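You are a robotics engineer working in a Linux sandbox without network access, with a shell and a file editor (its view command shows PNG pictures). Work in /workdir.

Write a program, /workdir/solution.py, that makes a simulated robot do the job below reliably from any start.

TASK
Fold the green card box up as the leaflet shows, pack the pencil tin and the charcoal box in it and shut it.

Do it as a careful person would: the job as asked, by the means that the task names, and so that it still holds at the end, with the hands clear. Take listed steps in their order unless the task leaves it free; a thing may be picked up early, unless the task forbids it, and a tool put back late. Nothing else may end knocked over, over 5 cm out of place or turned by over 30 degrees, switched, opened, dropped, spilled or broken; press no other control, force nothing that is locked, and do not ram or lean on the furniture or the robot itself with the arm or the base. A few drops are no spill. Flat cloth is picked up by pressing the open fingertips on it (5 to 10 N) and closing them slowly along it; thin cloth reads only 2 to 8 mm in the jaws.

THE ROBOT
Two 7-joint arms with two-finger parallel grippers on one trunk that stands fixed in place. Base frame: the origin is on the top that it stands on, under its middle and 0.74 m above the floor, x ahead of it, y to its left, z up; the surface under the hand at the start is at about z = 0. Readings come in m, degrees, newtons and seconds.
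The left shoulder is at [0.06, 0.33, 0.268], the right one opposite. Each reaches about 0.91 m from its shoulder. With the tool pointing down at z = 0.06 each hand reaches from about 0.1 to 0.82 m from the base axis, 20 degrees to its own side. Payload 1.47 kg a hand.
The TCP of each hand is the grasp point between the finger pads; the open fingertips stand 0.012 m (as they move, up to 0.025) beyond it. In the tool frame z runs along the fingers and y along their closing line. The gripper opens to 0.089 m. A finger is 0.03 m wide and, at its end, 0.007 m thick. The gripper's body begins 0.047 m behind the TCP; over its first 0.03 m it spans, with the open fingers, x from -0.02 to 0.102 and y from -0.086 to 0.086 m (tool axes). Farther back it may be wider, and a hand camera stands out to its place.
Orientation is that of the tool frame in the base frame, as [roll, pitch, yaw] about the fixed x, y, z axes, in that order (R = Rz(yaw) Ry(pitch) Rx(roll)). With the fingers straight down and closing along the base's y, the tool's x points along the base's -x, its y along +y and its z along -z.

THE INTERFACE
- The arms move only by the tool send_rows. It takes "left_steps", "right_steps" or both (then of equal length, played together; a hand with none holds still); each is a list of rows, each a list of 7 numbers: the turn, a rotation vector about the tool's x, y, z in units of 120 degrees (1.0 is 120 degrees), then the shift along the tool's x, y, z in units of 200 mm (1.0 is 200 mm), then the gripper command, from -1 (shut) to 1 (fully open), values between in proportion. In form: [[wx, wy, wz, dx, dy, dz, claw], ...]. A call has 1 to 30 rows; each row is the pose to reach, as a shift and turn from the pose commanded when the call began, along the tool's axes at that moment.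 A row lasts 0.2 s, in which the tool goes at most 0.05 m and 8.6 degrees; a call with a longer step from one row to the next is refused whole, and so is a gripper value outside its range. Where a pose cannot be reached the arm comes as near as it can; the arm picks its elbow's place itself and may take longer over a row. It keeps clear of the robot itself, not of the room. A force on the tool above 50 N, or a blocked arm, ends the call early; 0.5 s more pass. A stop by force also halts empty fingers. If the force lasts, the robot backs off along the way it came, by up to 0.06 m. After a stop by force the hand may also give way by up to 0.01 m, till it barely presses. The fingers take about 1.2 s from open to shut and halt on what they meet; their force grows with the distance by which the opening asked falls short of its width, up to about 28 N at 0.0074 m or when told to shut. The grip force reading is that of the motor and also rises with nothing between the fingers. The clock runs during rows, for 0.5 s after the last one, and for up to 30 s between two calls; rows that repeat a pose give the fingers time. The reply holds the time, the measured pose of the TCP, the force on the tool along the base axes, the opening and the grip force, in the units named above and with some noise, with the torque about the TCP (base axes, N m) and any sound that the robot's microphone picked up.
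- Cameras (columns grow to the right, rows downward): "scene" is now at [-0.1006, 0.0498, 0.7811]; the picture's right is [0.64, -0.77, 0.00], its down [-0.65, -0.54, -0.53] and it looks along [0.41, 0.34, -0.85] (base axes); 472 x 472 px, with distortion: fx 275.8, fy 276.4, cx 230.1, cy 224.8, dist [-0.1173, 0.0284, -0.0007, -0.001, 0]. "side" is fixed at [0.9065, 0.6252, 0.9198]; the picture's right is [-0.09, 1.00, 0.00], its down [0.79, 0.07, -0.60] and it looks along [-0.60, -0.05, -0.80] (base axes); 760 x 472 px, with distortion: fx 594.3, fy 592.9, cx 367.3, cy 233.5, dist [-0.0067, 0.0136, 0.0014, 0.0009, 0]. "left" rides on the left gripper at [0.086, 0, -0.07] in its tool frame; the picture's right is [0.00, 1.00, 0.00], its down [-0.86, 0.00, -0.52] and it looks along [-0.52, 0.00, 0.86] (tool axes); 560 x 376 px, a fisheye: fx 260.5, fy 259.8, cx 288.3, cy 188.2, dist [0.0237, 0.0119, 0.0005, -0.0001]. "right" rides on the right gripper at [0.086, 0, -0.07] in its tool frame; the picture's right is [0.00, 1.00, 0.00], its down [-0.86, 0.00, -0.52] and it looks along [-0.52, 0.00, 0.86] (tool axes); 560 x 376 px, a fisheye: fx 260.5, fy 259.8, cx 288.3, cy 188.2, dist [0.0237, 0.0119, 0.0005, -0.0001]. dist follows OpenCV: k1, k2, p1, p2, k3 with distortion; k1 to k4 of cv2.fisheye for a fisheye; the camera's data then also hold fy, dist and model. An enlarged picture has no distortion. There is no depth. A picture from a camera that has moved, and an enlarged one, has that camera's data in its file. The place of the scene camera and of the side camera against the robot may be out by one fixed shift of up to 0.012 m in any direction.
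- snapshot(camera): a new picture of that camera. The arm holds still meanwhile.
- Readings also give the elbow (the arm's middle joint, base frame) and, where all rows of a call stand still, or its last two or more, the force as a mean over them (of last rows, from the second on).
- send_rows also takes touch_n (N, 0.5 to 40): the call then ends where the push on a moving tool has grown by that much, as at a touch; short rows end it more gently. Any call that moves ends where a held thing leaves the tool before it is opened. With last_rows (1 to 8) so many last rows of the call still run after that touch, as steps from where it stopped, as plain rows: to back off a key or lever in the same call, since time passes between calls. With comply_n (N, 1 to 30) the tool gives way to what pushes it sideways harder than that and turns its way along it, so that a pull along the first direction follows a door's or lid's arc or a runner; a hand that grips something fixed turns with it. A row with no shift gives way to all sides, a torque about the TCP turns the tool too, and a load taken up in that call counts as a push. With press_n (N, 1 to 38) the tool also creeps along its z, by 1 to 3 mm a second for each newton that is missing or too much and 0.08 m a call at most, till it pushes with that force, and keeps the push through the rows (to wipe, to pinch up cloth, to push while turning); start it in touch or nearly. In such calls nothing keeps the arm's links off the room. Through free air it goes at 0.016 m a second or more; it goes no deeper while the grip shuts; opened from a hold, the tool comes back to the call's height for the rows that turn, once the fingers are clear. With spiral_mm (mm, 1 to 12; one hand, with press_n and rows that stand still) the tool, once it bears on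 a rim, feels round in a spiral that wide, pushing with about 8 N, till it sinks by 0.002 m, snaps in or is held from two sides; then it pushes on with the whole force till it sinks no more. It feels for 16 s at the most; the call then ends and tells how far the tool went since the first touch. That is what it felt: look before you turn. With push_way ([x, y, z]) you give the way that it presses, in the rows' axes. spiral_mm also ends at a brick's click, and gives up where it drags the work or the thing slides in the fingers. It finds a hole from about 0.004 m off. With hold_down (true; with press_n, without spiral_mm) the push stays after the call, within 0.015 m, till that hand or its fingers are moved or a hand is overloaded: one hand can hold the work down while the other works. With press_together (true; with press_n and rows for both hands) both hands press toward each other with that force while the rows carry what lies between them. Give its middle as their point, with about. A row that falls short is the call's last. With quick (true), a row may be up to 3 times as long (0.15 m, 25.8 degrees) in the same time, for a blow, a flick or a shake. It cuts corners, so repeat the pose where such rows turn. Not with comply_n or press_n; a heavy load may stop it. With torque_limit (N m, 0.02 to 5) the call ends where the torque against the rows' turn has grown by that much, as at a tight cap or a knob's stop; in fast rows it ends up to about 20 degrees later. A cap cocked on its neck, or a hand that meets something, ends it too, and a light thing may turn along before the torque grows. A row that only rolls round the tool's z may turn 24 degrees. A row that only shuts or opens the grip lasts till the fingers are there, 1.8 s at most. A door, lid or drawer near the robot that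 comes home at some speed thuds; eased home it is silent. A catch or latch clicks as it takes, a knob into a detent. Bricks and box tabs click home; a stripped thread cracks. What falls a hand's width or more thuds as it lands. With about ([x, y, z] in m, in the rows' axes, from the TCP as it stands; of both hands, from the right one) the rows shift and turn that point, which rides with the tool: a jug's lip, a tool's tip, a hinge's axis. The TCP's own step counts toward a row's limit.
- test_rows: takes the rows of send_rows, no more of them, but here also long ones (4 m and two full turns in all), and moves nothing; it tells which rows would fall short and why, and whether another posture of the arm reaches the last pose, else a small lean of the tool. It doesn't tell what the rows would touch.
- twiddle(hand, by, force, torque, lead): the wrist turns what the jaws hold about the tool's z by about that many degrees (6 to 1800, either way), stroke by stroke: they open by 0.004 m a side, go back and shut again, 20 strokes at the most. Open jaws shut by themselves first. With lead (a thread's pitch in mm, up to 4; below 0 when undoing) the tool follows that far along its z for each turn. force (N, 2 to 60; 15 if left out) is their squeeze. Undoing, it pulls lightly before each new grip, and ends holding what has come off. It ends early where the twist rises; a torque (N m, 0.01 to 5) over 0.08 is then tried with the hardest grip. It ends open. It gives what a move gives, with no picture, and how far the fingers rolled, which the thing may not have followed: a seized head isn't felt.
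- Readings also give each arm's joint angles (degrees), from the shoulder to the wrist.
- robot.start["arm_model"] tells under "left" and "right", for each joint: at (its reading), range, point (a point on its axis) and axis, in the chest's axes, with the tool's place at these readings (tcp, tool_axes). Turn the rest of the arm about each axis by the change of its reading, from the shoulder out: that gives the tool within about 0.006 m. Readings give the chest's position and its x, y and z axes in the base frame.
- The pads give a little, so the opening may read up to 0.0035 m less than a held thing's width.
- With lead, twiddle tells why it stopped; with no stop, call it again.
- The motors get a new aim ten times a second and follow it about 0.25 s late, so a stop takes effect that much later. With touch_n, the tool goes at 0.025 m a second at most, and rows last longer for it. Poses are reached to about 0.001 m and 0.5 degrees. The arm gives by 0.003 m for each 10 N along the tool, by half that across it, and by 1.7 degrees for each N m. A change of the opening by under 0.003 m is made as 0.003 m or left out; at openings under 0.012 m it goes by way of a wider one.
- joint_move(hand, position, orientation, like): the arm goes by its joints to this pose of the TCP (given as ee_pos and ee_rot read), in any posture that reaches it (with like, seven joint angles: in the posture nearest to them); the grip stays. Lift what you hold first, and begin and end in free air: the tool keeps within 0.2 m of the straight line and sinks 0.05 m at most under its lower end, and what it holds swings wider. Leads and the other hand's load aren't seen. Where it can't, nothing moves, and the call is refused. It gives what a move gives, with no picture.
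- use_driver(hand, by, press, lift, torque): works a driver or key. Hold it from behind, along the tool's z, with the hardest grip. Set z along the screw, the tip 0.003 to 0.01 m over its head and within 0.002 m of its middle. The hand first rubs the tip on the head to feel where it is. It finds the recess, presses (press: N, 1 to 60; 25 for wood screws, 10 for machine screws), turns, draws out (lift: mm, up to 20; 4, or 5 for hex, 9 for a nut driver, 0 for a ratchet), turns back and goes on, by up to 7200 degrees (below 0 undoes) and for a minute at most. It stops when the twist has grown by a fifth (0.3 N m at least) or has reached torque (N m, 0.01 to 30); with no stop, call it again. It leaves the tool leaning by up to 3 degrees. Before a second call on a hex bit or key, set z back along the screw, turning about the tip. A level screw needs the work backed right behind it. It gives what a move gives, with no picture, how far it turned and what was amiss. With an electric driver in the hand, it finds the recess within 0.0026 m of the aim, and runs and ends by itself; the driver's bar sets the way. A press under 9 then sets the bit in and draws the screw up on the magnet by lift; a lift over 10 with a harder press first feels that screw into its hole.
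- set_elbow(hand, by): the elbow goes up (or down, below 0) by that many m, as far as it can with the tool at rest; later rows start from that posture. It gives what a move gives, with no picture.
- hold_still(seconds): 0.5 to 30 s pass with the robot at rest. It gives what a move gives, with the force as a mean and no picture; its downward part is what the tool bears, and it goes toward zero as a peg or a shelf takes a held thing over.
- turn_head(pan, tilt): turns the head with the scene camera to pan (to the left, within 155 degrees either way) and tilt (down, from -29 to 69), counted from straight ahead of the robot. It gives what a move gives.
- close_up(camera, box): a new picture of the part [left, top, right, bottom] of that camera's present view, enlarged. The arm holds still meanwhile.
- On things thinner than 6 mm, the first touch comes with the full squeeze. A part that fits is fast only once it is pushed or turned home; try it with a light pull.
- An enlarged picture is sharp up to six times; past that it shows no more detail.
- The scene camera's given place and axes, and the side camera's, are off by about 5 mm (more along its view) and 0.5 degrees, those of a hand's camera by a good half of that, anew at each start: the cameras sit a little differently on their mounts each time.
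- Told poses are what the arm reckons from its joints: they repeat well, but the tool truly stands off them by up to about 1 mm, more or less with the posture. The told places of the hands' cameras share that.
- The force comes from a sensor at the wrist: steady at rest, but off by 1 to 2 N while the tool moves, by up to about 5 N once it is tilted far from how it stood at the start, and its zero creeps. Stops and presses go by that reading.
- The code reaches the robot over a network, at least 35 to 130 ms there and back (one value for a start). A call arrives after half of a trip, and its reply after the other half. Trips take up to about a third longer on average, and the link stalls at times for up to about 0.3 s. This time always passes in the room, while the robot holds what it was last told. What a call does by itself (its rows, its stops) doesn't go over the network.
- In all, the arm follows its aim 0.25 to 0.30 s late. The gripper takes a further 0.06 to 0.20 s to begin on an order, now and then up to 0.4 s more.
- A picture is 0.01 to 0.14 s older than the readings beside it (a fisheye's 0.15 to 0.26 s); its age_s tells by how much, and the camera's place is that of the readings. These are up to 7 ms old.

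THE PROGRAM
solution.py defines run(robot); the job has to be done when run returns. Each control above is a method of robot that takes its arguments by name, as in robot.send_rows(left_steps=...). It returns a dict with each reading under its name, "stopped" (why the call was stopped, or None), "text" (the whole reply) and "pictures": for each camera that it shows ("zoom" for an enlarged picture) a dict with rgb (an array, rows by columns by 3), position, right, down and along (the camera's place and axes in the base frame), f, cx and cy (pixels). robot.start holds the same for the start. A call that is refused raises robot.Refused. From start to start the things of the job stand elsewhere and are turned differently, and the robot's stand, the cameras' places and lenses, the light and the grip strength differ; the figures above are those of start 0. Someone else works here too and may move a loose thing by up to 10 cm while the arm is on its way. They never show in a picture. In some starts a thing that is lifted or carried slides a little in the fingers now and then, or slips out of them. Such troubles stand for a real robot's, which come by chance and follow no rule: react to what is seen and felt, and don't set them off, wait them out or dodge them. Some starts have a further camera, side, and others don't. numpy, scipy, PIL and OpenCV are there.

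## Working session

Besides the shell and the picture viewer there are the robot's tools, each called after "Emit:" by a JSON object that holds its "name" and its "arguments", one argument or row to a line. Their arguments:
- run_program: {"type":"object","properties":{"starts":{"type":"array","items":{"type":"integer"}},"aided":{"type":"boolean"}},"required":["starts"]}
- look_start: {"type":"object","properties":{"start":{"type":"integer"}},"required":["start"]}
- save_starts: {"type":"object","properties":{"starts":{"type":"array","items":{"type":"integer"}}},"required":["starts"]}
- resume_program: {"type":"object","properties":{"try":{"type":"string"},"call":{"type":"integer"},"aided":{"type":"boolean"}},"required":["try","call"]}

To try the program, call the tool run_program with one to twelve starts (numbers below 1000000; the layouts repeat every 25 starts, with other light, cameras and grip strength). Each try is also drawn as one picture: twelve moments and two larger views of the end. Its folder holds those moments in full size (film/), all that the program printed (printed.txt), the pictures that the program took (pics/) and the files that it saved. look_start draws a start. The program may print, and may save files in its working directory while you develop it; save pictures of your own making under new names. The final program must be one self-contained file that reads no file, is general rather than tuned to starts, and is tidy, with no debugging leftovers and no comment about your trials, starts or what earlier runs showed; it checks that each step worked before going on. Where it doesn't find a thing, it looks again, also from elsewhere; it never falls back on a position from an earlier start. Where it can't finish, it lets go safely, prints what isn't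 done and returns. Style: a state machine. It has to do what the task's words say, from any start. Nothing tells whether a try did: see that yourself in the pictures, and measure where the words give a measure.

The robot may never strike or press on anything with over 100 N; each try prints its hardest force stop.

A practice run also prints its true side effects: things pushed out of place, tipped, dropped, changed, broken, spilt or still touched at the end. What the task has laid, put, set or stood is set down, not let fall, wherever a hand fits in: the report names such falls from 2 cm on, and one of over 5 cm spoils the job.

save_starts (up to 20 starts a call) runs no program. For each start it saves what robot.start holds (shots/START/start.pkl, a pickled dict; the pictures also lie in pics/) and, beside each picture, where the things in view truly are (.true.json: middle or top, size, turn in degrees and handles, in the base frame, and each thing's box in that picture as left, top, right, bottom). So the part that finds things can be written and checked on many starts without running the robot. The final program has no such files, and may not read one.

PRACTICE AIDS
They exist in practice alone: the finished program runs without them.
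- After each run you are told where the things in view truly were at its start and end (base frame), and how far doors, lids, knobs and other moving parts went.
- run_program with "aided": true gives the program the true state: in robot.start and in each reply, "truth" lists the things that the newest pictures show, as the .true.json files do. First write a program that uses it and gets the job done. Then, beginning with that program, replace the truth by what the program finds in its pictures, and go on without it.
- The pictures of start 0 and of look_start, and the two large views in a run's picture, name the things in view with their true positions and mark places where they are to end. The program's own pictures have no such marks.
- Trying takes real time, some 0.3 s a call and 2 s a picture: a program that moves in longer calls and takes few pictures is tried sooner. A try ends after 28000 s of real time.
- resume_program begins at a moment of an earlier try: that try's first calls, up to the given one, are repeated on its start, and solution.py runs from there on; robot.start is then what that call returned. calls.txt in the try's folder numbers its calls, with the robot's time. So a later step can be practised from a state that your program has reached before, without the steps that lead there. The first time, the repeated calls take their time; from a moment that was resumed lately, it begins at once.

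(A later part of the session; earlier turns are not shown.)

```bash
cd /workdir && cat src/10_geometry.py src/20_room.py src/30_plan.py build.sh offl.py p_test.py
```

```text
"""Folds the green card box, packs the pencil tin and the charcoal box in it and shuts it.

One hand (FRONT) looks, folds and packs; the other (BACK) holds the card down and works the lid.
The box's frame has its origin under the middle of the box's floor, y toward the lid, z up.
Lengths are in metres, angles in degrees, forces in newtons. Poses are 4 x 4 matrices.
"""
import itertools
import re

import cv2
import numpy as np
from scipy.sparse import coo_matrix
from scipy.sparse.csgraph import dijkstra
from scipy.spatial import cKDTree
from scipy.spatial.transform import Rotation


class Failed(Exception):
    """A step did not work."""


# ---------------------------------------------------------------------------------- geometry

def sin(angle):
    return np.sin(np.radians(angle))


def cos(angle):
    return np.cos(np.radians(angle))


def wrap(angle):
    return (angle + 180) % 360 - 180


def heading(v):
    return np.degrees(np.arctan2(v[..., 1], v[..., 0]))


def norm(v):
    return np.linalg.norm(v, axis=-1)


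def unit(v):
    return v / (norm(v)[..., None] + 1e-12)


def dot(a, b):
    return (a * b).sum(-1)


def spin(vector):
    """The rotation (or rotations) by a rotation vector."""
    return Rotation.from_rotvec(vector, degrees=True).as_matrix()


def rx(angle):
    return spin([angle, 0, 0])


def ry(angle):
    return spin([0, angle, 0])


def rz(angle):
    return spin(np.multiply.outer(angle, [0, 0, 1.0]))


def pose(R=np.eye(3), p=(0, 0, 0)):
    M = np.zeros(np.broadcast_shapes(np.shape(R)[:-2], np.shape(p)[:-1]) + (4, 4))
    M[..., :3, :3], M[..., :3, 3], M[..., 3, 3] = R, p, 1
    return M


def shift(x=0.0, y=0.0, z=0.0):
    return pose(p=(x, y, z))


def flat(place):
    """The pose of a place (x, y, yaw) on the table."""
    place = np.asarray(place, float)
    return pose(rz(place[..., 2]), place * [1, 1, 0])


def place_of(M):
    return np.array([M[0, 3], M[1, 3], heading(M[:3, 0])])


def about(R, point):
    return pose(R, point - R @ np.asarray(point, float))


def apply(M, points):
    """Points (n x 3) carried by a pose, or by each of a stack of poses."""
    return np.asarray(points, float) @ np.swapaxes(M[..., :3, :3], -1, -2) + M[..., None, :3, 3]


def turn_between(A, B):
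    return Rotation.from_matrix(A[:3, :3].T @ B[:3, :3]).as_rotvec(degrees=True)


def gap(A, B):
    return norm(A[:3, 3] - B[:3, 3]), norm(turn_between(A, B))


def between(A, B, s):
    return pose(A[:3, :3] @ spin(turn_between(A, B) * s), A[:3, 3] + (B[:3, 3] - A[:3, 3]) * s)


def rim(corners, spacing):
    """Points along a closed polygon, and the direction of its edge at each."""
    points, ways = [], []
    for a, b in zip(corners, np.roll(corners, -1, 0)):
        n = max(1, round(norm(b - a) / spacing))
        points += [a + (b - a) * (i + 0.5) / n for i in range(n)]
        ways += [unit(b - a)] * n
    return np.array(points), np.array(ways)


def rectangle(length, width, z=0.0):
    return np.array([[sx * length / 2, sy * width / 2, z] for sx, sy in ((1, 1), (-1, 1), (-1, -1), (1, -1))])


# ---------------------------------------------------------------------------------- the things

CARD = 0.003
WALL_TOP = 0.0527
FRONT_WALL_Y = -0.0782
ITEMS = {"pencil tin": (0.128, 0.044, 0.017), "charcoal box": (0.115, 0.038, 0.018)}
PACKED_Y = {"pencil tin": -0.016, "charcoal box": 0.043}
LEAFLET = np.array([[0.21, -0.0965, 0], [0.21, 0.038, 0.265], [-0.21, 0.038, 0.265], [-0.21, -0.0965, 0]])


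def card_panels():
    """name: (parent, frame of its crease with x toward the free edge, outline), all as the blank lies flat."""
    def mirrored(half):
        return half + [(-x, y) for x, y in reversed(half)]

    table = {
        "floor": (None, (0, 0, 0), mirrored([(86.5, -81.5), (86.5, 81.5)])),
        "front wall": ("floor", (0, -81.5, -90), mirrored([(88, -130.7), (88, -81.5)])),
        "wall top": ("front wall", (0, -130.7, -90), mirrored([(83, -137.3), (83, -130.7)])),
        "inner wall": ("wall top", (0, -137.3, -90),
                       mirrored([(31, -184), (31, -187), (64, -187), (64, -184), (80.5, -184), (83, -137.3)])),
        "back wall": ("floor", (0, 81.5, 90), mirrored([(86.5, 81.5), (86.5, 130.9)])),
        "lid": ("back wall", (0, 130.9, 90), mirrored([(82, 130.9), (82, 283.7)])),
        "flap": ("lid", (0, 283.7, 90), mirrored([(77, 283.7), (65, 324)])),
    }
    for side, s in (("right", 1), ("left", -1)):
        for name, parent, (x, y, way), outline in (
                ("side", "floor", (86.5, 20, 0), [(86.5, -78.5), (136, -78.5), (136, 78.5), (86.5, 78.5)]),
                ("front ear", f"{side} side", (112, -78.2, -90),
                 [(90.5, -78.2), (90.5, -137), (123.5, -137), (134, -118), (134, -78.2)]),
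                ("back ear", f"{side} side", (112, 78.2, 90),
                 [(134, 78.2), (134, 117.5), (123.5, 135), (90.5, 135), (90.5, 78.2)]),
                ("wing", "lid", (82, 235, 0),
                 [(82, 136), (105, 146), (118, 162), (123.5, 180), (123.5, 260), (110, 275), (82, 277)])):
            table[f"{side} {name}"] = (parent, (s * x, y, 90 + s * (way - 90)), [(s * u, v) for u, v in outline[::s]])
    return {name: (parent, flat((x / 1000, y / 1000, way)), np.array([(u, v, 0) for u, v in outline]) / 1000)
            for name, (parent, (x, y, way), outline) in table.items()}


PANELS = card_panels()


def panel_poses(angles):
    """Where each panel is in the box's frame when the creases stand at these angles."""
    poses = {None: np.eye(4)}
    for name, (parent, crease, _) in PANELS.items():
        hinge = crease @ shift(z=CARD / 2)
        poses[name] = poses[parent] @ hinge @ pose(ry(-angles.get(name, 0))) @ np.linalg.inv(hinge)
    return poses


def card_points(angles, spacing=0.02):
    """Points on the edges of all panels and across them."""
    poses, out = panel_poses(angles), []
    for name, (_, _, outline) in PANELS.items():
        edge = np.vstack([outline, rim(outline, spacing)[0]])
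        out.append(apply(poses[name], np.vstack([edge, (edge + outline.mean(0)) / 2, outline.mean(0)])))
    return np.vstack(out)


# ---------------------------------------------------------------------------------- the hand

def down(camera):
    """Fingers straight down, the hand's camera toward this heading."""
    return rz(camera) @ rx(180)


def leaning(way, tilt, camera=0):
    """Fingers tilted to point toward the heading way; camera 0 is on top, 180 underneath."""
    return rz(way) @ ry(-tilt) @ down(camera)


def tip(R, point, width=0.0, finger=0, x=0.0):
    """The hand's pose with its fingertips' middle (or the pad's end of finger +1 or -1) at the point."""
    return pose(R, np.asarray(point, float) - R @ tip_offset(width, finger, x))


def tip_offset(width, finger=0, x=0.0):
    return np.array([x, finger * width / 2, np.sqrt(0.055 ** 2 - (width / 2 - 0.0089) ** 2) - 0.0297])


# ---------------------------------------------------------------------------------- arms and room

SHOULDER = {"left": np.array([0.06, 0.33, 0.268]), "right": np.array([0.06, -0.33, 0.268])}
OTHER = {"left": "right", "right": "left"}
UPPER_ARM, FOREARM, WRIST_OFFSET, WRIST_BACK = 0.2977, 0.3511, 0.076, 0.2467
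UP = np.array([0.0, 0.0, 1.0])
MAST = [((0, 0, 0.1), (-0.13, 0, 0.75), 0.03), ((-0.06, 0, 0.09), (0.05, 0, 0.11), 0.04), ((0, 0, 0), (0, 0, 0.05), 0.055)]
TRAVEL_Z = 0.33
ARM_BALLS = 8


def hand_balls(width):
    """Balls (x, y, z, radius) in the tool's frame that cover the hand."""
    balls = [(0, 0, -0.255, 0.05), (0, 0, -0.195, 0.045), (0.086, 0, -0.08, 0.021), (0.055, 0, -0.11, 0.014),
             (-0.04, 0, -0.1, 0.026)]
    for s in (1, -1):
        balls += [(0, s * 0.015, -0.135, 0.04), (0, s * 0.022, -0.08, 0.034), (0, s * (0.035 + 0.4 * width), -0.052, 0.018),
                  (0, s * (width / 2 + 0.002), -0.02, 0.015), (0, s * width / 2, 0.008, 0.015)]
    return np.array(balls)


def arm_balls(hand, elbow, wrist, poses, width):
    """Centres and radii of balls that cover the arm (the first ARM_BALLS) and its hand."""
    shoulder, tool = SHOULDER[hand], hand_balls(width)
    links = [shoulder + (elbow - shoulder) * s for s in (0.33, 0.66, 1)]
    links += [elbow + (wrist - elbow) * s for s in (0.2, 0.4, 0.6, 0.8, 1)]
    radii = np.r_[0.07, 0.07, 0.075, 0.07, 0.07, 0.065, 0.06, 0.055, tool[:, 3]]
    return np.concatenate([np.stack(links, -2), apply(poses, tool[:, :3])], -2), radii


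def posture(hand, poses, width):
    """The arm's balls at these poses, elbow up, and the room left to its limits (below 0: out of reach)."""
    shoulder, x, z = SHOULDER[hand], poses[..., :3, 0], poses[..., :3, 2]
    root = poses[..., :3, 3] - WRIST_BACK * z
    outward = unit((root - shoulder) * [1, 1, 0])
    offset = unit(outward - z * dot(outward, z)[..., None])
    wrist = root - WRIST_OFFSET * offset
    span, way = norm(wrist - shoulder), unit(wrist - shoulder)
    along = np.clip((span ** 2 + UPPER_ARM ** 2 - FOREARM ** 2) / (2 * span), -UPPER_ARM, UPPER_ARM)
    across = unit(np.cross(way, np.cross(UP, outward)))
    elbow = shoulder + way * along[..., None] + across * np.sqrt(UPPER_ARM ** 2 - along ** 2)[..., None]
    roll = np.degrees(np.arccos(np.clip(dot(offset, x), -1, 1)))
    slack = np.minimum.reduce([UPPER_ARM + FOREARM - 0.008 - span, span - 0.135, dot(wrist - shoulder, outward) - 0.09,
                               (160 - roll) * 0.002, (160 - abs(heading(outward))) * 0.002,
                               (0.62 - abs(dot(z, np.cross(UP, outward)))) * 0.1])
    return *arm_balls(hand, elbow, wrist, poses, width), slack


def to_capsule(points, a, b, radius):
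    a, way = np.array(a, float), np.subtract(b, a)
    s = np.clip((points - a) @ way / (way @ way), 0, 1)
    return norm(points - a - s[..., None] * way) - radius


def apart(balls, others):
    """The least distance between two sets of balls."""
    (a, ra), (b, rb) = balls[:2], others[:2]
    return (norm(a[..., :, None, :] - b[..., None, :, :]) - ra[:, None] - rb).min((-1, -2))


class Room:
    """The table top (a pose and its half sizes), the wall behind it, the leaflet and the robot's fixed parts."""

    def __init__(self, table, half, leaflet):
        self.table, self.half, self.leaflet = np.linalg.inv(table), np.array(half), np.linalg.inv(leaflet)
        self.wall = np.sign(table[:3, 1] @ leaflet[:3, 1])

    def on_table(self, points):
        """How far inside the table's edge the points lie."""
        return (self.half - abs(points @ self.table[:2, :3].T + self.table[:2, 3])).min(-1)

    def to_leaflet(self, points):
        x, y, z = np.moveaxis(points @ self.leaflet[:3, :3].T + self.leaflet[:3, 3], -1, 0)
        profile = np.maximum.reduce([-0.892 * (y + 0.0965) + 0.452 * z, 0.977 * (y - 0.0965) + 0.215 * z, z - 0.265])
        beside = abs(x) - 0.21
        return np.where((profile > 0) & (beside > 0), np.hypot(profile, beside), np.maximum(profile, beside))

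    def to_furniture(self, points):
        wall = self.half[1] - self.wall * (points @ self.table[1, :3] + self.table[1, 3])
        return np.minimum(wall - 0.02, self.to_leaflet(points))

    @staticmethod
    def to_robot(points, hands=("left", "right")):
        """The distance to the mast and to these arms' columns."""
        columns = [(SHOULDER[h] * [1, 1, 0], SHOULDER[h], 0.064) for h in hands]
        return np.minimum.reduce([to_capsule(points, *part) for part in MAST + columns])

    def fit(self, hand, poses, width):
        """The arm's balls at these poses, and the least room left to its limits and to the fixed things."""
        centres, radii, slack = posture(hand, poses, width)
        clear = np.minimum(self.to_furniture(centres), self.to_robot(centres, [OTHER[hand]])) - radii
        own = self.to_robot(centres[..., ARM_BALLS:, :], [hand]) - radii[ARM_BALLS:]
        return centres, radii, np.minimum.reduce([slack, clear.min(-1), own.min(-1)])


# ---------------------------------------------------------------------------------- where to work

FRONT, BACK = "front", "back"
HOLD_TILT = 47
AMPLE = 0.03
SIDES = (("right", 1), ("left", -1))


def need(role, width, options, turn, *points):
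    """What a hand must reach, in the box's frame: for each way of turning it, its poses at the points."""
    return role, width, {o: np.array([tip(turn(o), p, width) for p in points]) for o in options}


def holding(role, y, way):
    return need(role, 0, [way + d for d in (0, 8, -8, 16, -16)], lambda o: leaning(o, HOLD_TILT),
                (0, y, 0.012), (0, y, 0.09))


def both_sides(*points):
    return [(s * x, y, z) for _, s in SIDES for x, y, z in points]


def lid_finger(option, tilt):
    return leaning(option[0], tilt, option[1])


LID_FINGER = list(itertools.product((-90, -100, -80, -110, -70), (90, -90)))
SIDES_UP = {f"{side} side": 87 for side, _ in SIDES}
BACK_EARS_IN = {**SIDES_UP, **{f"{side} back ear": 86 for side, _ in SIDES}}
EARS_IN = {**BACK_EARS_IN, **{f"{side} front ear": 86 for side, _ in SIDES}}
TRAY = {**{name: 89 for name in EARS_IN}, "front wall": 89.5, "wall top": 86.5, "inner wall": 93}
WINGS_UP = {**TRAY, **{f"{side} wing": 92 for side, _ in SIDES}}
FLAP_UP = {**WINGS_UP, "flap": 58}
OPEN = {**FLAP_UP, "back wall": 45, "lid": 17}
SHUT = {**WINGS_UP, "back wall": 89, "lid": 93, "flap": 87}


class Stage:
    """The room that one stage of the job takes: the card's shape, points that must lie on the table,
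    and the hands' needs. The first need is that of the hand that stands still."""

    def __init__(self, shapes, firm, needs, reach_y=1.0):
        self.card = np.vstack([card_points(angles, 0.05) for angles in shapes])
        self.worked = self.card[self.card[:, 1] < reach_y]
        self.firm = np.vstack([rectangle(0.16, 0.16), np.reshape(firm, (-1, 3))])
        self.needs = needs


STAGES = {
    "sides": Stage([{}], both_sides((0.15, 0.02, 0)), [
        holding(BACK, 0.058, -90),
        need(FRONT, 0.06, [-90], down, *both_sides((0.118, 0.02, 0), (0.03, -0.035, 0.02)))], 0.14),
    "back ears": Stage([SIDES_UP], both_sides((0.06, 0.27, 0)), [
        holding(BACK, 0.262, -90),
        need(FRONT, 0, [-90, 0, 180], down, *both_sides((0.115, 0.12, 0.01), (0.05, 0.055, 0.01)))], 0.14),
    "front": Stage([BACK_EARS_IN], [(0, -0.205, 0)], [
        holding(BACK, 0.058, -90),
        need(FRONT, 0, [-90, 0, 180], down, *both_sides((0.115, -0.12, 0.01), (0.05, -0.055, 0.01), (0.11, 0, 0.035))),
        need(FRONT, 0.04, [0, 180], down, (0, -0.176, 0), (0, -0.07, 0.005)),
        need(FRONT, 0.054, [0, 180], lambda o: rx(38) @ down(o), (0, -0.158, 0.068), (0, -0.06, 0.043))], 0.14),
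    "wings": Stage([TRAY], both_sides((0.14, 0.235, 0), (0.075, 0.28, 0)), [
        holding(BACK, 0.262, -90),
        need(FRONT, 0.04, [-90], down, *both_sides((0.116, 0.235, 0), (0.035, 0.185, 0.015)))]),
    "flap": Stage([WINGS_UP], [(0, 0.34, 0)], [
        holding(FRONT, 0.18, 90),
        need(BACK, 0.03, [0, 180], lambda o: rx(-10) @ down(o), (0, 0.321, 0), (0, 0.25, 0.035), (0, 0.3, 0.09))]),
    "back wall": Stage([FLAP_UP, OPEN], [], [
        need(FRONT, 0.035, [0, 180], down, (0, FRONT_WALL_Y, 0.03), (0, FRONT_WALL_Y, 0.115)),
        need(BACK, 0, LID_FINGER, lambda o: lid_finger(o, 50), (0, 0.35, 0.015), (0, 0.165, 0.135), (0, 0.085, 0.04))]),
    "pack": Stage([OPEN], [], [
        need(FRONT, 0.06, [0, 180], down, *[(0, y, z) for y in PACKED_Y.values() for z in (0.008, 0.09)])]),
    "shut": Stage([OPEN], [], [
        need(FRONT, 0, [90], lambda o: leaning(o, 18, 180), (0, -0.13, 0.04), (0, -0.08, 0.055)),
        need(BACK, 0, LID_FINGER, lambda o: lid_finger(o, 45), (0, 0.22, 0.08), (0, 0.08, 0.125), (0, 0.015, 0.06))]),
}


def card_room(room, places, card, firm):
    """How much room the card has at these places, toward the furniture and the table's edge."""
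    B = flat(places)
    return np.minimum(room.to_furniture(apply(B, card)).min(-1) - 0.005, room.on_table(apply(B, firm)).min(-1))


def rate(room, hands, stage, places, least=0.0):
    """The room (up to AMPLE) that a stage has at each place, and the best option for each of its needs.
    Places are given up as soon as they have less than least."""
    B = flat(places)
    score = np.minimum.reduce([card_room(room, places, stage.card, stage.firm), np.full(len(places), AMPLE),
                               room.to_robot(apply(B, stage.worked)).min(-1) + 0.005])
    choice = np.zeros((len(places), len(stage.needs)), int)
    steady = np.zeros((len(places), len(hand_balls(0)) + ARM_BALLS, 3))
    for k, (role, width, options) in enumerate(stage.needs):
        live = np.nonzero(score > least)[0]
        best = np.full(len(live), -1.0)
        for j, poses in enumerate(options.values()):
            todo = np.nonzero(best < score[live])[0]
            rows = live[todo]
            centres, radii, free = room.fit(hands[role], B[rows, None] @ poses, width)
            free = np.minimum(free.min(-1), score[rows])
            if k:
                ok = free > least
                mine, other, n = centres[ok], steady[rows[ok], None], ARM_BALLS + 2
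                free[ok] = np.minimum.reduce([free[ok], apart((mine[:, :, :n], radii[:n]), (other, radii)).min(-1),
                                              apart((mine, radii), (other[:, :, :n], radii[:n])).min(-1)])
            better = free > best[todo]
            best[todo[better]], choice[rows[better], k] = free[better], j
            if not k:
                steady[rows[better]] = centres[better, 0]
        score[live] = best
    return score, choice
#!/bin/bash
cat /workdir/src/*.py > /workdir/sol.py
import sys,glob,time; sys.path.insert(0,'/workdir')
from sol import *
from geo import truth
ALL=sorted(int(p.split('/')[-2]) for p in glob.glob('/workdir/shots/*/start.pkl'))
def pl(t): return np.array([*t['centre'][:2],t['yaw']])
def world(s):
    th=truth(s)
    if s in(1,4): tb=flat((0.29,-0.69,90)); half=(1.1,0.41)
    elif s==5: tb=flat((0.25,0,90)); half=(1.1,0.41)
    else: tb=flat((0.06,0.33,45))@shift(-0.15,-0.322); half=(1.1,0.41)
    return Room(tb,half,flat(pl(th['leaflet']))),th
def st(p): d=p[:2]-[0.06,0.33]; return f"(s{(d[0]+d[1])*70.7:.0f} t{(d[0]-d[1])*70.7:.0f} {p[2]:.0f})"
from offl import *
for s in [int(a) for a in sys.argv[1:]] or ALL:
    room,th=world(s); t0=time.time()
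    G=np.stack(np.meshgrid(np.arange(-0.1,0.7,0.015),np.arange(-0.6,0.8,0.015),np.arange(0,360,5.),indexing='ij'),-1).reshape(-1,3)
    for F in (('left','right') if s in(1,4,5) else ('left',)):
        hands={FRONT:F,BACK:OTHER[F]}; d=G[:,:2]-SHOULDER[OTHER[F]][:2]
        P=G[(abs(wrap(G[:,2]-90-heading(d)))<60)&(norm(d)<1.05)&(norm(d)>0.3)]
        P=P[card_room(room,P,rectangle(.17,.17),rectangle(.16,.16))>0]
        sc={n:rate(room,hands,g,P,-0.01)[0] for n,g in STAGES.items()}
        line=f'{s} {F[0]} '+' '.join(f'{v.max()*1000:.0f}' for v in sc.values())+' | '
        for grp in (('sides','back ears','front'),('wings','flap'),('back wall','pack','shut'),('pack','shut')):
            v=np.minimum.reduce([sc[n] for n in grp]); i=v.argmax(); line+=f' {v[i]*1000:.0f} n={(v>0).sum()} '+(st(P[i]) if s not in(1,4,5) else str(np.round(P[i],2)))
        print(line,f'{time.time()-t0:.0f}s',flush=True)
```

```bash
cd /workdir && cat lib.py steps.py
```

```text
import numpy as np, cv2, time
from scipy.spatial.transform import Rotation as Rot, Slerp
np.set_printoptions(precision=4,suppress=True,linewidth=200)
def Rx(d): return Rot.from_euler('x',d,degrees=True).as_matrix()
def Ry(d): return Rot.from_euler('y',d,degrees=True).as_matrix()
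def Rz(d): return Rot.from_euler('z',d,degrees=True).as_matrix()
def Rax(ax,d): 
    ax=np.array(ax,float); return Rot.from_rotvec(ax/np.linalg.norm(ax)*np.radians(d)).as_matrix()
def T(R=None,p=(0,0,0)):
    M=np.eye(4)
    if R is not None: M[:3,:3]=R
    M[:3,3]=p; return M
def about(ax,d,pt):
    return T(p=pt)@T(Rax(ax,d))@T(p=-np.array(pt,float))
def down(cam_dir):
    """fingers down, the tool's x (camera side) toward heading cam_dir (deg)"""
    return Rz(cam_dir)@Rx(180)
def project(pic,P):
    P=np.asarray(P,float); d=P-np.array(pic['position'])
    x=d@np.array(pic['right']);y=d@np.array(pic['down']);z=d@np.array(pic['along'])
    k=pic.get('dist'); fy=pic.get('fy',pic['f'])
    if pic.get('model')=='fisheye':
        r=np.hypot(x,y)+1e-12; th=np.arctan2(r,z); t2=th*th
        s=th*(1+t2*(k[0]+t2*(k[1]+t2*(k[2]+t2*k[3]))))/r
        u,v=x*s,y*s; ok=th<1.25
    else:
        ok=z>0.01; z=np.maximum(z,0.01); u,v=x/z,y/z
        if k is not None:
            r2=u*u+v*v; ok&=r2<2; s=1+r2*(k[0]+r2*(k[1]+r2*k[4]))
            u,v=u*s+2*k[2]*u*v+k[3]*(r2+2*u*u),v*s+k[2]*(r2+2*v*v)+2*k[3]*u*v
    return np.where(ok[...,None],np.stack([pic['f']*u+pic['cx'],fy*v+pic['cy']],-1),-1e4)
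def ortho(pic,M,xr,yr,res,z=0.003):
    xs=np.arange(xr[0],xr[1],res); ys=np.arange(yr[1],yr[0],-res)
    X,Y=np.meshgrid(xs,ys); P=np.stack([X,Y,np.full_like(X,z)],-1)@M[:3,:3].T+M[:3,3]
    uv=project(pic,P).astype(np.float32)
    return cv2.remap(np.ascontiguousarray(pic['rgb']),uv[...,0],uv[...,1],cv2.INTER_LINEAR)
def loadpic(path):
    import json
    from PIL import Image
    p=json.load(open(path.replace('.png','.json'))); p['rgb']=np.array(Image.open(path).convert('RGB')); return p
def save(name,rgb): cv2.imwrite(name,np.ascontiguousarray(rgb[...,::-1]))
def interp(A,B,s):
    rv=Rot.from_matrix(A[:3,:3].T@B[:3,:3]).as_rotvec()
    return T(A[:3,:3]@Rot.from_rotvec(rv*s).as_matrix(),A[:3,3]+(B[:3,3]-A[:3,3])*s)
def gap(A,B):
    return np.linalg.norm(A[:3,3]-B[:3,3]),np.degrees(Rot.from_matrix(A[:3,:3].T@B[:3,:3]).magnitude())
def claw(w): return float(np.clip(w/0.089*2-1,-1,1))
class Bot:
    def __init__(s,robot):
        s.r=robot; s.last=robot.start; s.n=0; s.th={}
        s.cmd={h:s.meas(h) for h in('left','right')}
        s.w={h:s.last[h+'_gripper_width'] for h in('left','right')}
        s.note(s.last)
    def note(s,r):
        for t in r.get('truth') or []: s.th[t['name'].replace('green card box ','')]=t
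    def meas(s,h): return T(Rot.from_euler('xyz',s.last[h+'_ee_rot'],degrees=True).as_matrix(),s.last[h+'_ee_pos'])
    def call(s,name,**k):
        r=getattr(s.r,name)(**k); s.n+=1; s.note(r)
        for kk,v in r.items():
            if not kk.startswith(('left_','right_','chest','head ','stopped')) and 'joints allow' not in kk and name!='close_up' and kk not in ('stopped','text','time','truth','pictures','taken','stops so far'): print('   !!',s.n,name,kk,str(v)[:150])
        for m in ():
            if m in r.get('text',''): i=r['text'].index(m); print('   !!',s.n,r['text'][max(0,i-40):i+60].replace('\n',' ')); break
        if 'left_ee_pos' in r: s.last=r
        return r
    def rows(s,h,poses,ws):
        C=s.cmd[h]; out=[]
        for P,w in zip(poses,ws):
            rv=Rot.from_matrix(C[:3,:3].T@P[:3,:3]).as_rotvec(degrees=True)/120
            d=C[:3,:3].T@(P[:3,3]-C[:3,3])/0.2
            out.append([float(v) for v in (*rv,*d)]+[claw(w)])
        return out
    def play(s,tracks,**k):
        """tracks: hand -> list of (pose,width), one per row"""
        n=len(next(iter(tracks.values()))); i=0; r=None
        while i<n:
            j=min(n,i+30)
            while True:
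                a={h+'_steps':s.rows(h,[p for p,w in t[i:j]],[w for p,w in t[i:j]]) for h,t in tracks.items()}
                if max(np.abs(np.array(v)[:,:6]).max() for v in a.values())<=1 or j==i+1: break
                j-=1
            r=s.call('send_rows',**a,**k)
            for h,t in tracks.items():
                s.cmd[h]=t[j-1][0]; s.w[h]=t[j-1][1]
                if r['stopped'] or 'press_n' in k or 'comply_n' in k: s.cmd[h]=s.meas(h)
            if r['stopped'] and 'left the tool' in r['stopped'] and not getattr(s,'carry',0):
                import re
                m=re.search(r'row (\d+)',r['stopped']); i+=max(0,int(m.group(1))-1) if m else j-i-1
                s.slips=getattr(s,'slips',0)+1
                if s.slips<50: continue
            if r['stopped']: return r
            i=j
        return r
    def track(s,h,way,step=0.04,turn=8):
        out=[]; A=s.cmd[h]; w0=s.w[h]
        for it in way:
            B,w=it if isinstance(it,tuple) else (it,w0)
            if B is None: B=A
            d,a=gap(A,B); n=max(1,int(np.ceil(max(d/step,a/turn,abs(w-w0)/0.015)-1e-6)))
            out+=[(interp(A,B,(i+1)/n),w0+(w-w0)*(i+1)/n) for i in range(n)]
            A=B; w0=w
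        return out
    def go(s,h,*way,step=0.04,turn=8,**k):
        return s.play({h:s.track(h,way,step,turn)},**k)
    def boxpose(s):
        th=s.th; a=np.radians(th['green card box']['yaw'])
        return T(Rz(np.degrees(a)),[*th['green card box']['centre'][:2],0])
    def angles(s):
        ab=lambda n:''.join(w[0] for w in n.split()).upper()
        return ' '.join(f"{ab(n)}={t['now']:.0f}" for n,t in sorted(s.th.items()) if 'now' in t and abs(t['now'])>1.6 and (abs(t['now']-90)>4.6 or n in('lid','back wall','lid flap')))
    def rep(s,tag,h='left',B=None):
        r=s.last; M=s.meas(h); b=s.th.get('green card box',{})
        Bi=np.linalg.inv(B) if B is not None else np.eye(4)
        print(f"{s.n} {tag} t={r['time']:.0f} p={np.round((Bi@M)[:3,3]*1000,1)} F={np.round(Bi[:3,:3]@r[h+'_ft_force'],1)} w={r[h+'_gripper_width']*1000:.1f} g={r[h+'_grip_force']} O={np.round(Bi[:3,:3]@r[('left' if h=='right' else 'right')+'_ft_force']).astype(int)} box={[int(v*1000) for v in b.get("centre",[])]},{b.get("yaw")},{b.get("tilt")} | {s.angles()}",(r['stopped'] or '')[:50])
def ext(w): return 0.0123+np.sqrt(0.055**2-(w/2-0.0089)**2)-0.042
def tip(R,p,w,side=0,off=0.0,x=0.0):
    """pose with rotation R whose fingertip point (side +-1 finger, off outward from its pad face) is at p"""
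    return T(R,np.array(p,float)-R@np.array([x,side*(w/2+off),ext(w)]))
def zoom(b,B,p=(0,0,0.03),half=110,cam='side'):
    pic=b.r.start['pictures'].get(cam) if not hasattr(b,'sidepic') else b.sidepic
    q=project(pic,(B@np.array([*p,1]))[:3])
    H,W=pic['rgb'].shape[:2]
    l=int(np.clip(q[0]-half,0,W-2*half)); hh=int(half*H/W); t=int(np.clip(q[1]-hh,0,H-2*hh))
    return b.call('close_up',camera=cam,box=[l,t,l+2*half,t+2*hh])
def _chk(s,h,tol=0.006):
    d,a=gap(s.cmd[h],s.meas(h))
    if d>tol or a>4 or (s.last['stopped'] and 'as much as' not in s.last['stopped']):
        print('NOT REACHED',h,round(d,4),round(a,1),s.last['stopped'],s.last[h+'_joint angles'],s.cmd[h][:3,3],s.meas(h)[:3,3],s.last[h+'_ft_force']); raise SystemExit
Bot.chk=_chk
def _servo(s,h,F,n=4,c=(0.0003,0.0003,0.00035),tol=1.2):
    """shift the commanded pose till the force on the tool (base axes) is F"""
    for i in range(n):
        e=np.array(s.last[h+'_ft_force'])-F
        if np.abs(e).max()<tol: break
        s.go(h,T(p=np.clip(e*c,-0.005,0.005))@s.cmd[h],None)
Bot.servo=_servo
from lib import *
sin=lambda d:np.sin(np.radians(d)); cos=lambda d:np.cos(np.radians(d))
OTHER={'left':'right','right':'left'}
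class Dev(Bot):
    holder=None; way=np.array([0.05,0.3,-0.95])
    def B(s):
        from geo import boxpose
        t=s.th['green card box']; return T(Rz(t['yaw']),[*t['centre'][:2],0])
    def F(s,h): return np.array(s.last[h+'_ft_force'])
def hold(b,h,B,x,y,head,tilt,F=26,high=0.09,k=0.35):
    R=Rz(head)@Ry(-tilt)@down(0); ex=-0.015 if tilt>0 else 0
    P=lambda z:B@tip(R,[x,y,z],0,x=ex)
    b.go(h,(P(high),0),P(0.010)); b.chk(h)
    b.go(h,P(0.004),step=0.003)
    u=B[:3,:3]@Rz(head)@[1,0,0]; way=np.array([0,0,-1])-u*k*sin(2*tilt)
    b.way=way/np.linalg.norm(way); pw=b.cmd[h][:3,:3].T@way/np.linalg.norm(way)
    b.go(h,*[None]*10,press_n=F,hold_down=True,push_way=[float(v) for v in pw]); b.rep('hold',h,B); b.holder=h; b.held=b.meas(h)[:3,3]
    if b.last['stopped']: raise SystemExit
def unhold(b,up=0.09):
    h=b.holder; b.holder=None
    back=T(p=-b.way*0.018)@b.cmd[h]
    b.go(h,back,T(p=[0,0,up])@back,None,step=0.02); b.cmd[h]=b.meas(h)
def track(b,B):
    """B moved along with the holder"""
    d=b.meas(b.holder)[:3,3]-b.held; return T(p=[d[0],d[1],0])@B
def fold(b,h,B,Hb,L,TH,cam,w=0.06,tilt=4.5,pre=0.011,out=0.012,high=0.08,first=28,dwell=8,leave=True,goal=None,slide=0):
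    """Hb: hinge frame in the box, x toward the free edge; cam=+-1 camera toward +-y of it"""
    R=Ry(tilt)@down(90*cam); sB=1 if (R@[0,1,0])[0]>0 else -1
    Hf=track(b,B)@Hb
    P=lambda u,z,v=0:(Hf@tip(R,[u,v,z],w,sB),w)
    b.go(h,P(L+out,high)); b.chk(h); b.go(h,P(L+out,0.008)); b.chk(h)
    b.go(h,P(L+out,-0.004),step=0.003,touch_n=1.5)
    z0=(np.linalg.inv(Hf)@b.cmd[h]@[0,sB*w/2,ext(w),1])[2]
    r=L-pre
    at=lambda t:P(r*cos(t)-0.0015*sin(t),z0+(r+0.002)*sin(t),np.interp(t,[60,100],[0,slide]))
    enter=lambda:[P(L+0.002,z0),P(L-pre*0.5,z0),P(r,z0)]
    b.go(h,*enter(),*[at(t) for t in np.linspace(0,first,8)],None); b.rep(f'lift z0={z0:.4f}',h,Hf)
    b.go(h,P(L+0.008,z0+r*sin(first)),P(L+0.008,z0+0.0005),None); b.rep('set',h,Hf)
    Hf=track(b,B)@Hb
    b.go(h,*enter(),*[at(t) for t in np.linspace(0,45,9)],None); b.rep('up 45',h,Hf)
    if np.linalg.norm(b.F(h))<1.5: raise SystemExit
    Hf=track(b,B)@Hb
    b.go(h,*[at(t) for t in np.linspace(45,TH,int((TH-45)/7)+1)[1:]],None); b.rep(f'over {TH}',h,Hf)
    def ang():
        q=np.linalg.inv(track(b,B)@Hb)@b.meas(h)@[0,sB*b.last[h+'_gripper_width']/2,ext(w),1]
        return np.degrees(np.arctan2(q[2]-z0-0.0015,q[0])-np.arcsin(0.0015/np.hypot(q[0],q[2])))
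    for i in range(5):
        if not goal or ang()>goal-1: break
        TH+=min(8,1.5*(goal-ang())+1); b.go(h,at(TH),None,None); b.rep(f'more {TH:.0f} est {ang():.1f}',h,Hf)
    if dwell: b.call('hold_still',seconds=float(dwell)); b.rep(f'dwelt est {ang():.1f}',h,Hf)
    if not leave: return P
    b.go(h,*[at(t) for t in np.arange(TH-15,89,-15)],at(90),P(0.012,r,slide),P(0.012,high,slide),step=0.02); b.rep('free',h,Hf)
def ear(b,h,B,sx,sy,TH,R,r=0.042,z=0.010,high=0.075,dwell=5):
    """shut fingers sweep the ear about its upright hinge"""
    B=track(b,B)
    def P(t,o=0.0015,z=z):
        d=np.array([-sx*sin(t),sy*cos(t),0]); n=np.array([sx*cos(t),sy*sin(t),0]); m=R.T@n
        c=np.array([sx*0.0865,sy*0.0782,z])+r*d+n*o
        return (B@T(R,c-R@[0.015*np.clip(-m[0]*4,-1,1),0.012*np.clip(-m[1]*4,-1,1),ext(0)]),0)
    b.go(h,P(0,0.02,high)); b.chk(h); b.go(h,P(0,0.02)); b.chk(h)
    b.go(h,*[P(t) for t in np.linspace(0,90,8)],None); b.rep(f'ear 90',h,B)
    b.go(h,*[P(t) for t in np.linspace(90,TH,7)[1:]],*[None]*int(1+dwell*5)); b.rep(f'ear {TH}',h,B)
    b.go(h,*[P(t) for t in np.linspace(TH,70,5)[1:]],None); b.rep('back',h,B)
    b.go(h,P(70,z=high)); b.rep('free',h,B)
def nudge(b,h,B,sx,y,R,high=0.075):
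    B=track(b,B); P=lambda x,z:(B@T(R,np.array([sx*(x+0.015),y,z])-R@[0,0,ext(0)]),0)
    b.go(h,P(0.11,high),P(0.11,0.035)); b.go(h,P(0.085,0.035),None,step=0.01); b.rep('nudge',h,B)
    b.go(h,P(0.11,0.035),P(0.11,high),step=0.02); b.rep('nudged',h,B)
def front(b,h,B,cam=1,w=0.04,pre=0.011,first=48):
    Hb=T(Rz(-90),[0,-0.0815,0]); L=0.1025; Hf=track(b,B)@Hb
    R0=down(90*cam); sB=1 if (R0@[0,1,0])[0]>0 else -1
    P=lambda u,z,tilt=6.5,w=w,s=1:(Hf@tip(Ry(tilt)@R0,[u,0,z],w,sB*s),w)
    b.go(h,P(L+0.012,0.1)); b.chk(h); b.go(h,P(L+0.012,0.008)); b.chk(h)
    b.go(h,P(L+0.012,-0.004),step=0.003,touch_n=1.5)
    z0=(np.linalg.inv(Hf)@b.cmd[h]@[0,sB*w/2,ext(w),1])[2]
    r=0.05-pre; at=lambda t:P(0.0525+r*cos(t)-0.0015*sin(t),z0+(r+0.002)*sin(t))
    enter=lambda:[P(L+0.002,z0),P(L-pre*0.5,z0),P(L-pre,z0)]
    b.go(h,*enter(),*[at(t) for t in np.linspace(0,24,6)],None); b.rep(f'lift z0={z0:.4f}',h,Hf)
    b.go(h,*[at(t) for t in np.linspace(24,first,6)[1:]],None); b.rep(f'lift',h,Hf)
    b.go(h,P(L+0.008,z0+r*sin(first)),P(L+0.008,z0+0.0005),None); b.rep('set',h,Hf)
    Hf=track(b,B)@Hb; r=L-0.013
    at=lambda t:P(r*cos(t)-0.0015*sin(t),z0+(r+0.002)*sin(t))
    b.go(h,*enter(),at(0),None); b.rep('in',h,Hf)
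    b.go(h,*[at(t) for t in np.linspace(0,45,12)[1:]],None); b.rep(f'up 45',h,Hf)
    if np.linalg.norm(b.F(h))<1.0: raise SystemExit
    b.go(h,P(0.03,0.07),P(0,0.071),None,step=0.01); b.rep(f'up 90',h,Hf)
    top=lambda t,r=0.021,d=0.0:P(-0.002-r*sin(t)+(0.002-d)*cos(t),0.0507+r*cos(t)+(0.002-d)*sin(t),2)
    for a in (25,50,75):
        b.go(h,*[top(t,d=0.007) for t in np.linspace(a-25,a,5)[1:]],None); b.rep(f'top',h,Hf); b.chk(h,0.012)
    b.call('hold_still',seconds=8.0); b.rep('dwelt',h,Hf)
    b.go(h,*[top(t) for t in (60,30,0)],P(0.04,0.085),P(0.08,0.085),None); b.rep('free',h,Hf)
def pinch(b,h,B,cam=1):
    Hb=T(Rz(-90),[0,-0.0815,0]); Hf=track(b,B)@Hb
    R0=down(90*cam); sB=1 if (R0@[0,1,0])[0]>0 else -1
    A=lambda u,z,tilt,w:(Hf@tip(Ry(tilt)@R0,[u,0,z],w,-sB),w)
    def AB(u,z,uB=0.002,zB=0.025): return A(u,z,np.degrees(np.arctan2(z-zB,uB-u)),np.hypot(z-zB,uB-u))
    b.go(h,A(0.055,0.085,38,0.054),None); b.chk(h)
    b.go(h,*[A(u,z,38,0.054) for u,z in ((0.02,0.084),(-0.005,0.082),(-0.027,0.074),(-0.042,0.06))],None,step=0.008); b.rep('A',h,Hf)
    r=0.041
    way=[AB(-0.0066-r*cos(be)-0.0005*sin(be),0.0515-r*sin(be)+0.0005*cos(be),zB=np.interp(be,[10,68],[0.025,0.0135])) for be in (10,25,40,55)]
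    b.go(h,*way,None,step=0.004,turn=4); b.rep(f'be',h,Hf); b.chk(h,0.012)
    b.go(h,A(-0.022,0.012,0,0.028),A(-0.0235,0.0048,0,0.028),None,step=0.004); b.rep('low',h,Hf)
    b.go(h,A(-0.006,0.0075,0,0),None,None,None); b.rep('pinch',h,Hf); print(b.last['text'][-150:])
    for i in range(4):
        if b.last[h+'_gripper_width']<0.0115: break
        P0=A(-0.0033,0.009,0,0)[0]; c=(P0@[0,0,ext(0),1])[:3]
        b.go(h,*[about(Hf[:3,0],a,c)@P0 for a in (4,-4,4,-4,0)],None,turn=4); b.rep('rock',h,Hf); print(b.last['text'][-150:])
    b.go(h,A(-0.0033,0.005,0,0),None,None); b.rep('down',h,Hf)
    b.go(h,A(-0.018,0.007,0,0.032),None); b.rep('open',h,Hf); b.go(h,A(-0.018,0.1,0,0.032),None); b.rep('free',h,Hf); zoom(b,B,half=130)
def seat(b,h,B,cam=1,F=18):
    Hf=track(b,B)@T(Rz(-90),[0,-0.0815,0]); R=down(90*cam)
    P=lambda z:(Hf@tip(R,[-0.008,0,z],0),0)
    b.go(h,P(0.075),P(0.058)); b.go(h,P(0.050),step=0.003,touch_n=2); b.rep('touch',h,Hf)
    b.go(h,*[None]*30,press_n=F); b.rep('seat',h,Hf); print([k for k in b.last if 'left' not in k and 'right' not in k],b.last['text'][:100])
    b.go(h,T(p=[0,0,0.04])@b.cmd[h],None); b.cmd[h]=b.meas(h); b.rep('seated',h,Hf)
def fold2(b,h,B,Hb,L,cam,goal,w=0.04,tilt2=None,tilt=4.5,pre=0.011,out=0.012,high=0.08,dwell=8,slide=0):
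    R=Ry(tilt)@down(90*cam); sB=1 if (R@[0,1,0])[0]>0 else -1
    Hf=track(b,B)@Hb
    P=lambda u,z,v=0:(Hf@tip(R,[u,v,z],w,sB),w)
    now=lambda:np.linalg.inv(track(b,B)@Hb)@b.meas(h)@[0,sB*b.last[h+'_gripper_width']/2,ext(w),1]
    H=lambda:b.F(h)@Hf[:3,0]
    b.go(h,P(L+out,high)); b.chk(h); b.go(h,P(L+out,0.008)); b.chk(h)
    b.go(h,P(L+out,-0.004),step=0.003,touch_n=1.5)
    z0=(np.linalg.inv(Hf)@b.cmd[h]@[0,sB*w/2,ext(w),1])[2]
    at=lambda t:P(L*cos(t)-0.0015*sin(t)-pre,z0+(L+0.003)*sin(t))
    for top in (30,39,39,39):
        Hf=track(b,B)@Hb
        b.go(h,P(L+0.002,z0),P(L-pre*0.5,z0),at(0),*[at(t) for t in np.linspace(0,top,9)],None,None); b.rep(f'lift {top} z0={z0:.4f}',h,Hf)
        if top>35 and 2<H()<9: break
        b.go(h,P(L+0.008,z0+L*sin(top)),P(L+0.008,z0+0.0005),None); b.rep('set',h,Hf)
    else: raise SystemExit
    Hf=track(b,B)@Hb; r=(L+0.003)*sin(39)+0.001
    if tilt2: R=Ry(tilt2)@down(90*cam)
    b.go(h,P(0.002,z0+r),None,step=0.005,turn=3); b.rep('upright',h,Hf)
    at=lambda t:P(r*cos(t)+0.0015*sin(t),z0+0.0015+r*sin(t)-0.0015*cos(t),np.interp(t,[90,115],[0,slide]))
    TH=goal
    b.go(h,*[at(t) for t in np.linspace(90,TH,9)[1:]],None,step=0.02); b.rep(f'over {TH}',h,Hf)
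    def ang():
        q=now(); return np.degrees(np.arctan2(q[2]-z0-0.0015,q[0])+np.arcsin(0.0015/np.hypot(q[0],q[2])))
    for i in range(5):
        if ang()>goal-1: break
        TH+=min(8,1.2*(goal-ang())); b.go(h,at(TH),None,None); b.rep(f'more {TH:.0f} est {ang():.1f}',h,Hf)
    b.call('hold_still',seconds=float(dwell)); b.rep(f'dwelt est {ang():.1f}',h,Hf)
    b.go(h,*[at(t) for t in np.arange(TH-15,114,-15)],P(0.0,r,slide),P(0.012,r,slide),P(0.012,high,slide),step=0.02); b.rep('free',h,Hf)
def raise_back(b,B,F='left',K='right',cam=180):
    G=lambda z,w:(B@tip(down(cam),[0,-0.0782,z],0),w)
    R=Rz(-90)@Ry(-50)@down(90); h=K
    P=lambda y,z:(B@tip(R,[0,y,z],0),0)
    b.go(F,G(0.115,0),step=0.02)
    b.go(h,P(0.35,0.1),P(0.35,0.015)); b.chk(h); b.go(h,P(0.268,0.015),None); b.rep('under',h,B)
    b.go(F,G(0.03,0),None,step=0.015); b.rep('lowered',F,B)
    for pts in (((0.268,0.03),(0.262,0.055),(0.245,0.085)),((0.22,0.11),(0.19,0.13),(0.165,0.135)),((0.16,0.1),(0.145,0.06),(0.135,0.03)),((0.115,0.033),(0.10,0.038)),((0.085,0.04),)):
        b.go(h,*[P(*p) for p in pts],None,step=0.012); b.rep(f'back {pts[-1]}',h,B)
    b.call('hold_still',seconds=8.0); b.rep('dwelt',h,B)
    b.go(h,P(0.13,0.04),P(0.18,0.06),P(0.21,0.08),None,step=0.02); b.rep('released',h,B)
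def shut(b,B,F='left',K='right',cam=180):
    def jaws(U,V):
        """upper fingertip (pad corner) at U, front one at V; (y,z) in the box"""
        v=np.array(U)-V; w=np.hypot(*v); R=Rx(np.degrees(np.arctan2(v[1],v[0])))@down(cam)
        return (B@tip(R,[0,*U],w,1 if R[1,1]>0 else -1),w)
    stop=lambda y,z:jaws((y+0.007,z+0.007),(y,z))
    b.go(F,stop(-0.12,0.09),stop(-0.12,0.035),stop(-0.091,0.035)); b.chk(F); b.rep('backstop',F,B)
    R=Rz(-90)@Ry(-50)@down(90); P=lambda y,z:(B@tip(R,[0,y,z],0),0)
    def lid(lam,d,n=0.0015): return np.array([0.0815-d*sin(lam)+n*cos(lam),0.0509+d*cos(lam)+n*sin(lam)])
    b.go(K,P(0.18,0.06),P(0.13,0.04),P(0.105,0.04),P(0.088,0.042),None,step=0.015); b.rep('back',K,B)
    b.go(K,P(*lid(10,0.03,0.008)),P(*lid(20,0.06,0.008)),*[P(*lid(a,0.065,0.006)) for a in range(26,70,6)],None,step=0.015); b.rep('lid',K,B)
    def hold(lam,dirn,r):
        Hn=lid(lam,0.1528,0); return jaws(lid(lam,0.135),Hn+r*np.array([cos(dirn),sin(dirn)])+0.0015*np.array([sin(dirn),-cos(dirn)]))
    A=hold(66,205,0.030); up=lambda Pw,y,z:(T(p=B[:3,:3]@[0,y,z])@Pw[0],Pw[1])
    b.go(F,stop(-0.125,0.04),stop(-0.125,0.13),up(A,-0.02,0.045),up(A,0,0.035)); b.go(F,A,None,step=0.01); b.rep('on lid',F,B)
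    b.go(K,P(0.05,0.105),P(0.105,0.075),P(0.105,0.04),step=0.02); b.rep('off',K,B); b.go(K,P(0.084,0.04),None,step=0.006); b.rep('behind',K,B)
    B=B@T(p=[0,-0.004,0])
    b.go(F,*[hold(66,a,r) for a,r in zip(np.linspace(205,266,9),np.linspace(0.030,0.022,9))],None,step=0.008); b.rep('flap in',F,B); zoom(b,B,p=(0,0,0.03),half=110)
    b.go(F,*[hold(a,266,0.022) for a in (69,72,75,78)],None,step=0.006); b.rep('tucked',F,B)
    U=lid(78,0.135)
    b.go(F,*[jaws(U,U-0.03*np.array([cos(a),sin(a)])) for a in (30,15,0,-8)],None); b.rep('let go',F,B); zoom(b,B,p=(0,0,0.03),half=110)
    for lam in (84,90,91.5):
        U=lid(lam,0.135); b.go(F,jaws(U,U-0.012*np.array([1,0])),None,step=0.005); b.rep('pressed',F,B)
    b.call('hold_still',seconds=8.0); b.rep('dwelt',F,B)
    b.go(K,T(p=B[:3,:3]@[0,0.05,0.05])@b.cmd[K],None,step=0.01); b.rep('back free',K,B)
    b.go(F,T(p=[0,0,0.08])@b.cmd[F],None,step=0.01); b.rep('free',F,B)
    for i in range(3): b.call('hold_still',seconds=5.0); b.rep('after',F,B)
    zoom(b,B,p=(0,0,0.03),half=110)
def shut2(b,B,F='left',K='right'):
    def face(y,z,tilt): return (B@tip(Rz(90)@Ry(-tilt)@down(180),[0,y,z],0,x=-0.015),0)
    b.go(F,face(-0.12,0.11,25),face(-0.11,0.04,25)); b.chk(F); b.go(F,face(-0.084,0.04,25),step=0.01); b.rep('backstop',F,B)
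    R=Rz(-90)@Ry(-45)@down(90)
    def P(be,lam,d):
        ps=be+lam; n=np.array([0,sin(ps),-cos(ps)])*0.008
        return (B@tip(R,np.array([0,0.0815+0.0494*cos(be)+d*cos(ps),0.0015+0.0494*sin(be)+d*sin(ps)])+n,0),0)
    def along(*path):
        for p,q in zip(path,path[1:]):
            b.go(K,*[P(*(np.array(p)+(np.array(q)-p)*s)) for s in (.25,.5,.75,1)],None,step=0.02); b.rep(f'{q}',K,B)
    b.go(K,P(45,10,0.085))
    along((45,10,0.085),(60,22,0.08),(78,22,0.075),(90,22,0.07),(90,40,0.064),(90,55,0.06),(90,65,0.058),(90,73,0.058))
    b.go(F,face(-0.10,0.04,25),face(-0.10,0.058,10),None,step=0.01); b.rep('ready',F,B); print('CALL',b.n)
    for y in (-0.085,-0.076,-0.068): b.go(F,face(y,0.058,10),None,step=0.005); b.rep('push',F,B)
    zoom(b,B,p=(0,0,0.03),half=110)
    along((90,73,0.058),(90,78,0.059),(90,83,0.06),(90,88,0.061),(90,92,0.062))
    b.go(F,face(-0.10,0.06,10),None,step=0.01); b.rep('away',F,B)
    along((90,92,0.062),(90,97,0.064),(90,102,0.066))
    b.call('hold_still',seconds=3.0); b.rep('dwelt',K,B); print('CALL',b.n)
    b.go(K,T(p=[0,0,0.05])@b.cmd[K],None,step=0.01); b.rep('released',K,B)
    for i in range(3): b.call('hold_still',seconds=5.0); b.rep('after',F,B)
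    zoom(b,B,p=(0,0,0.03),half=110)
```

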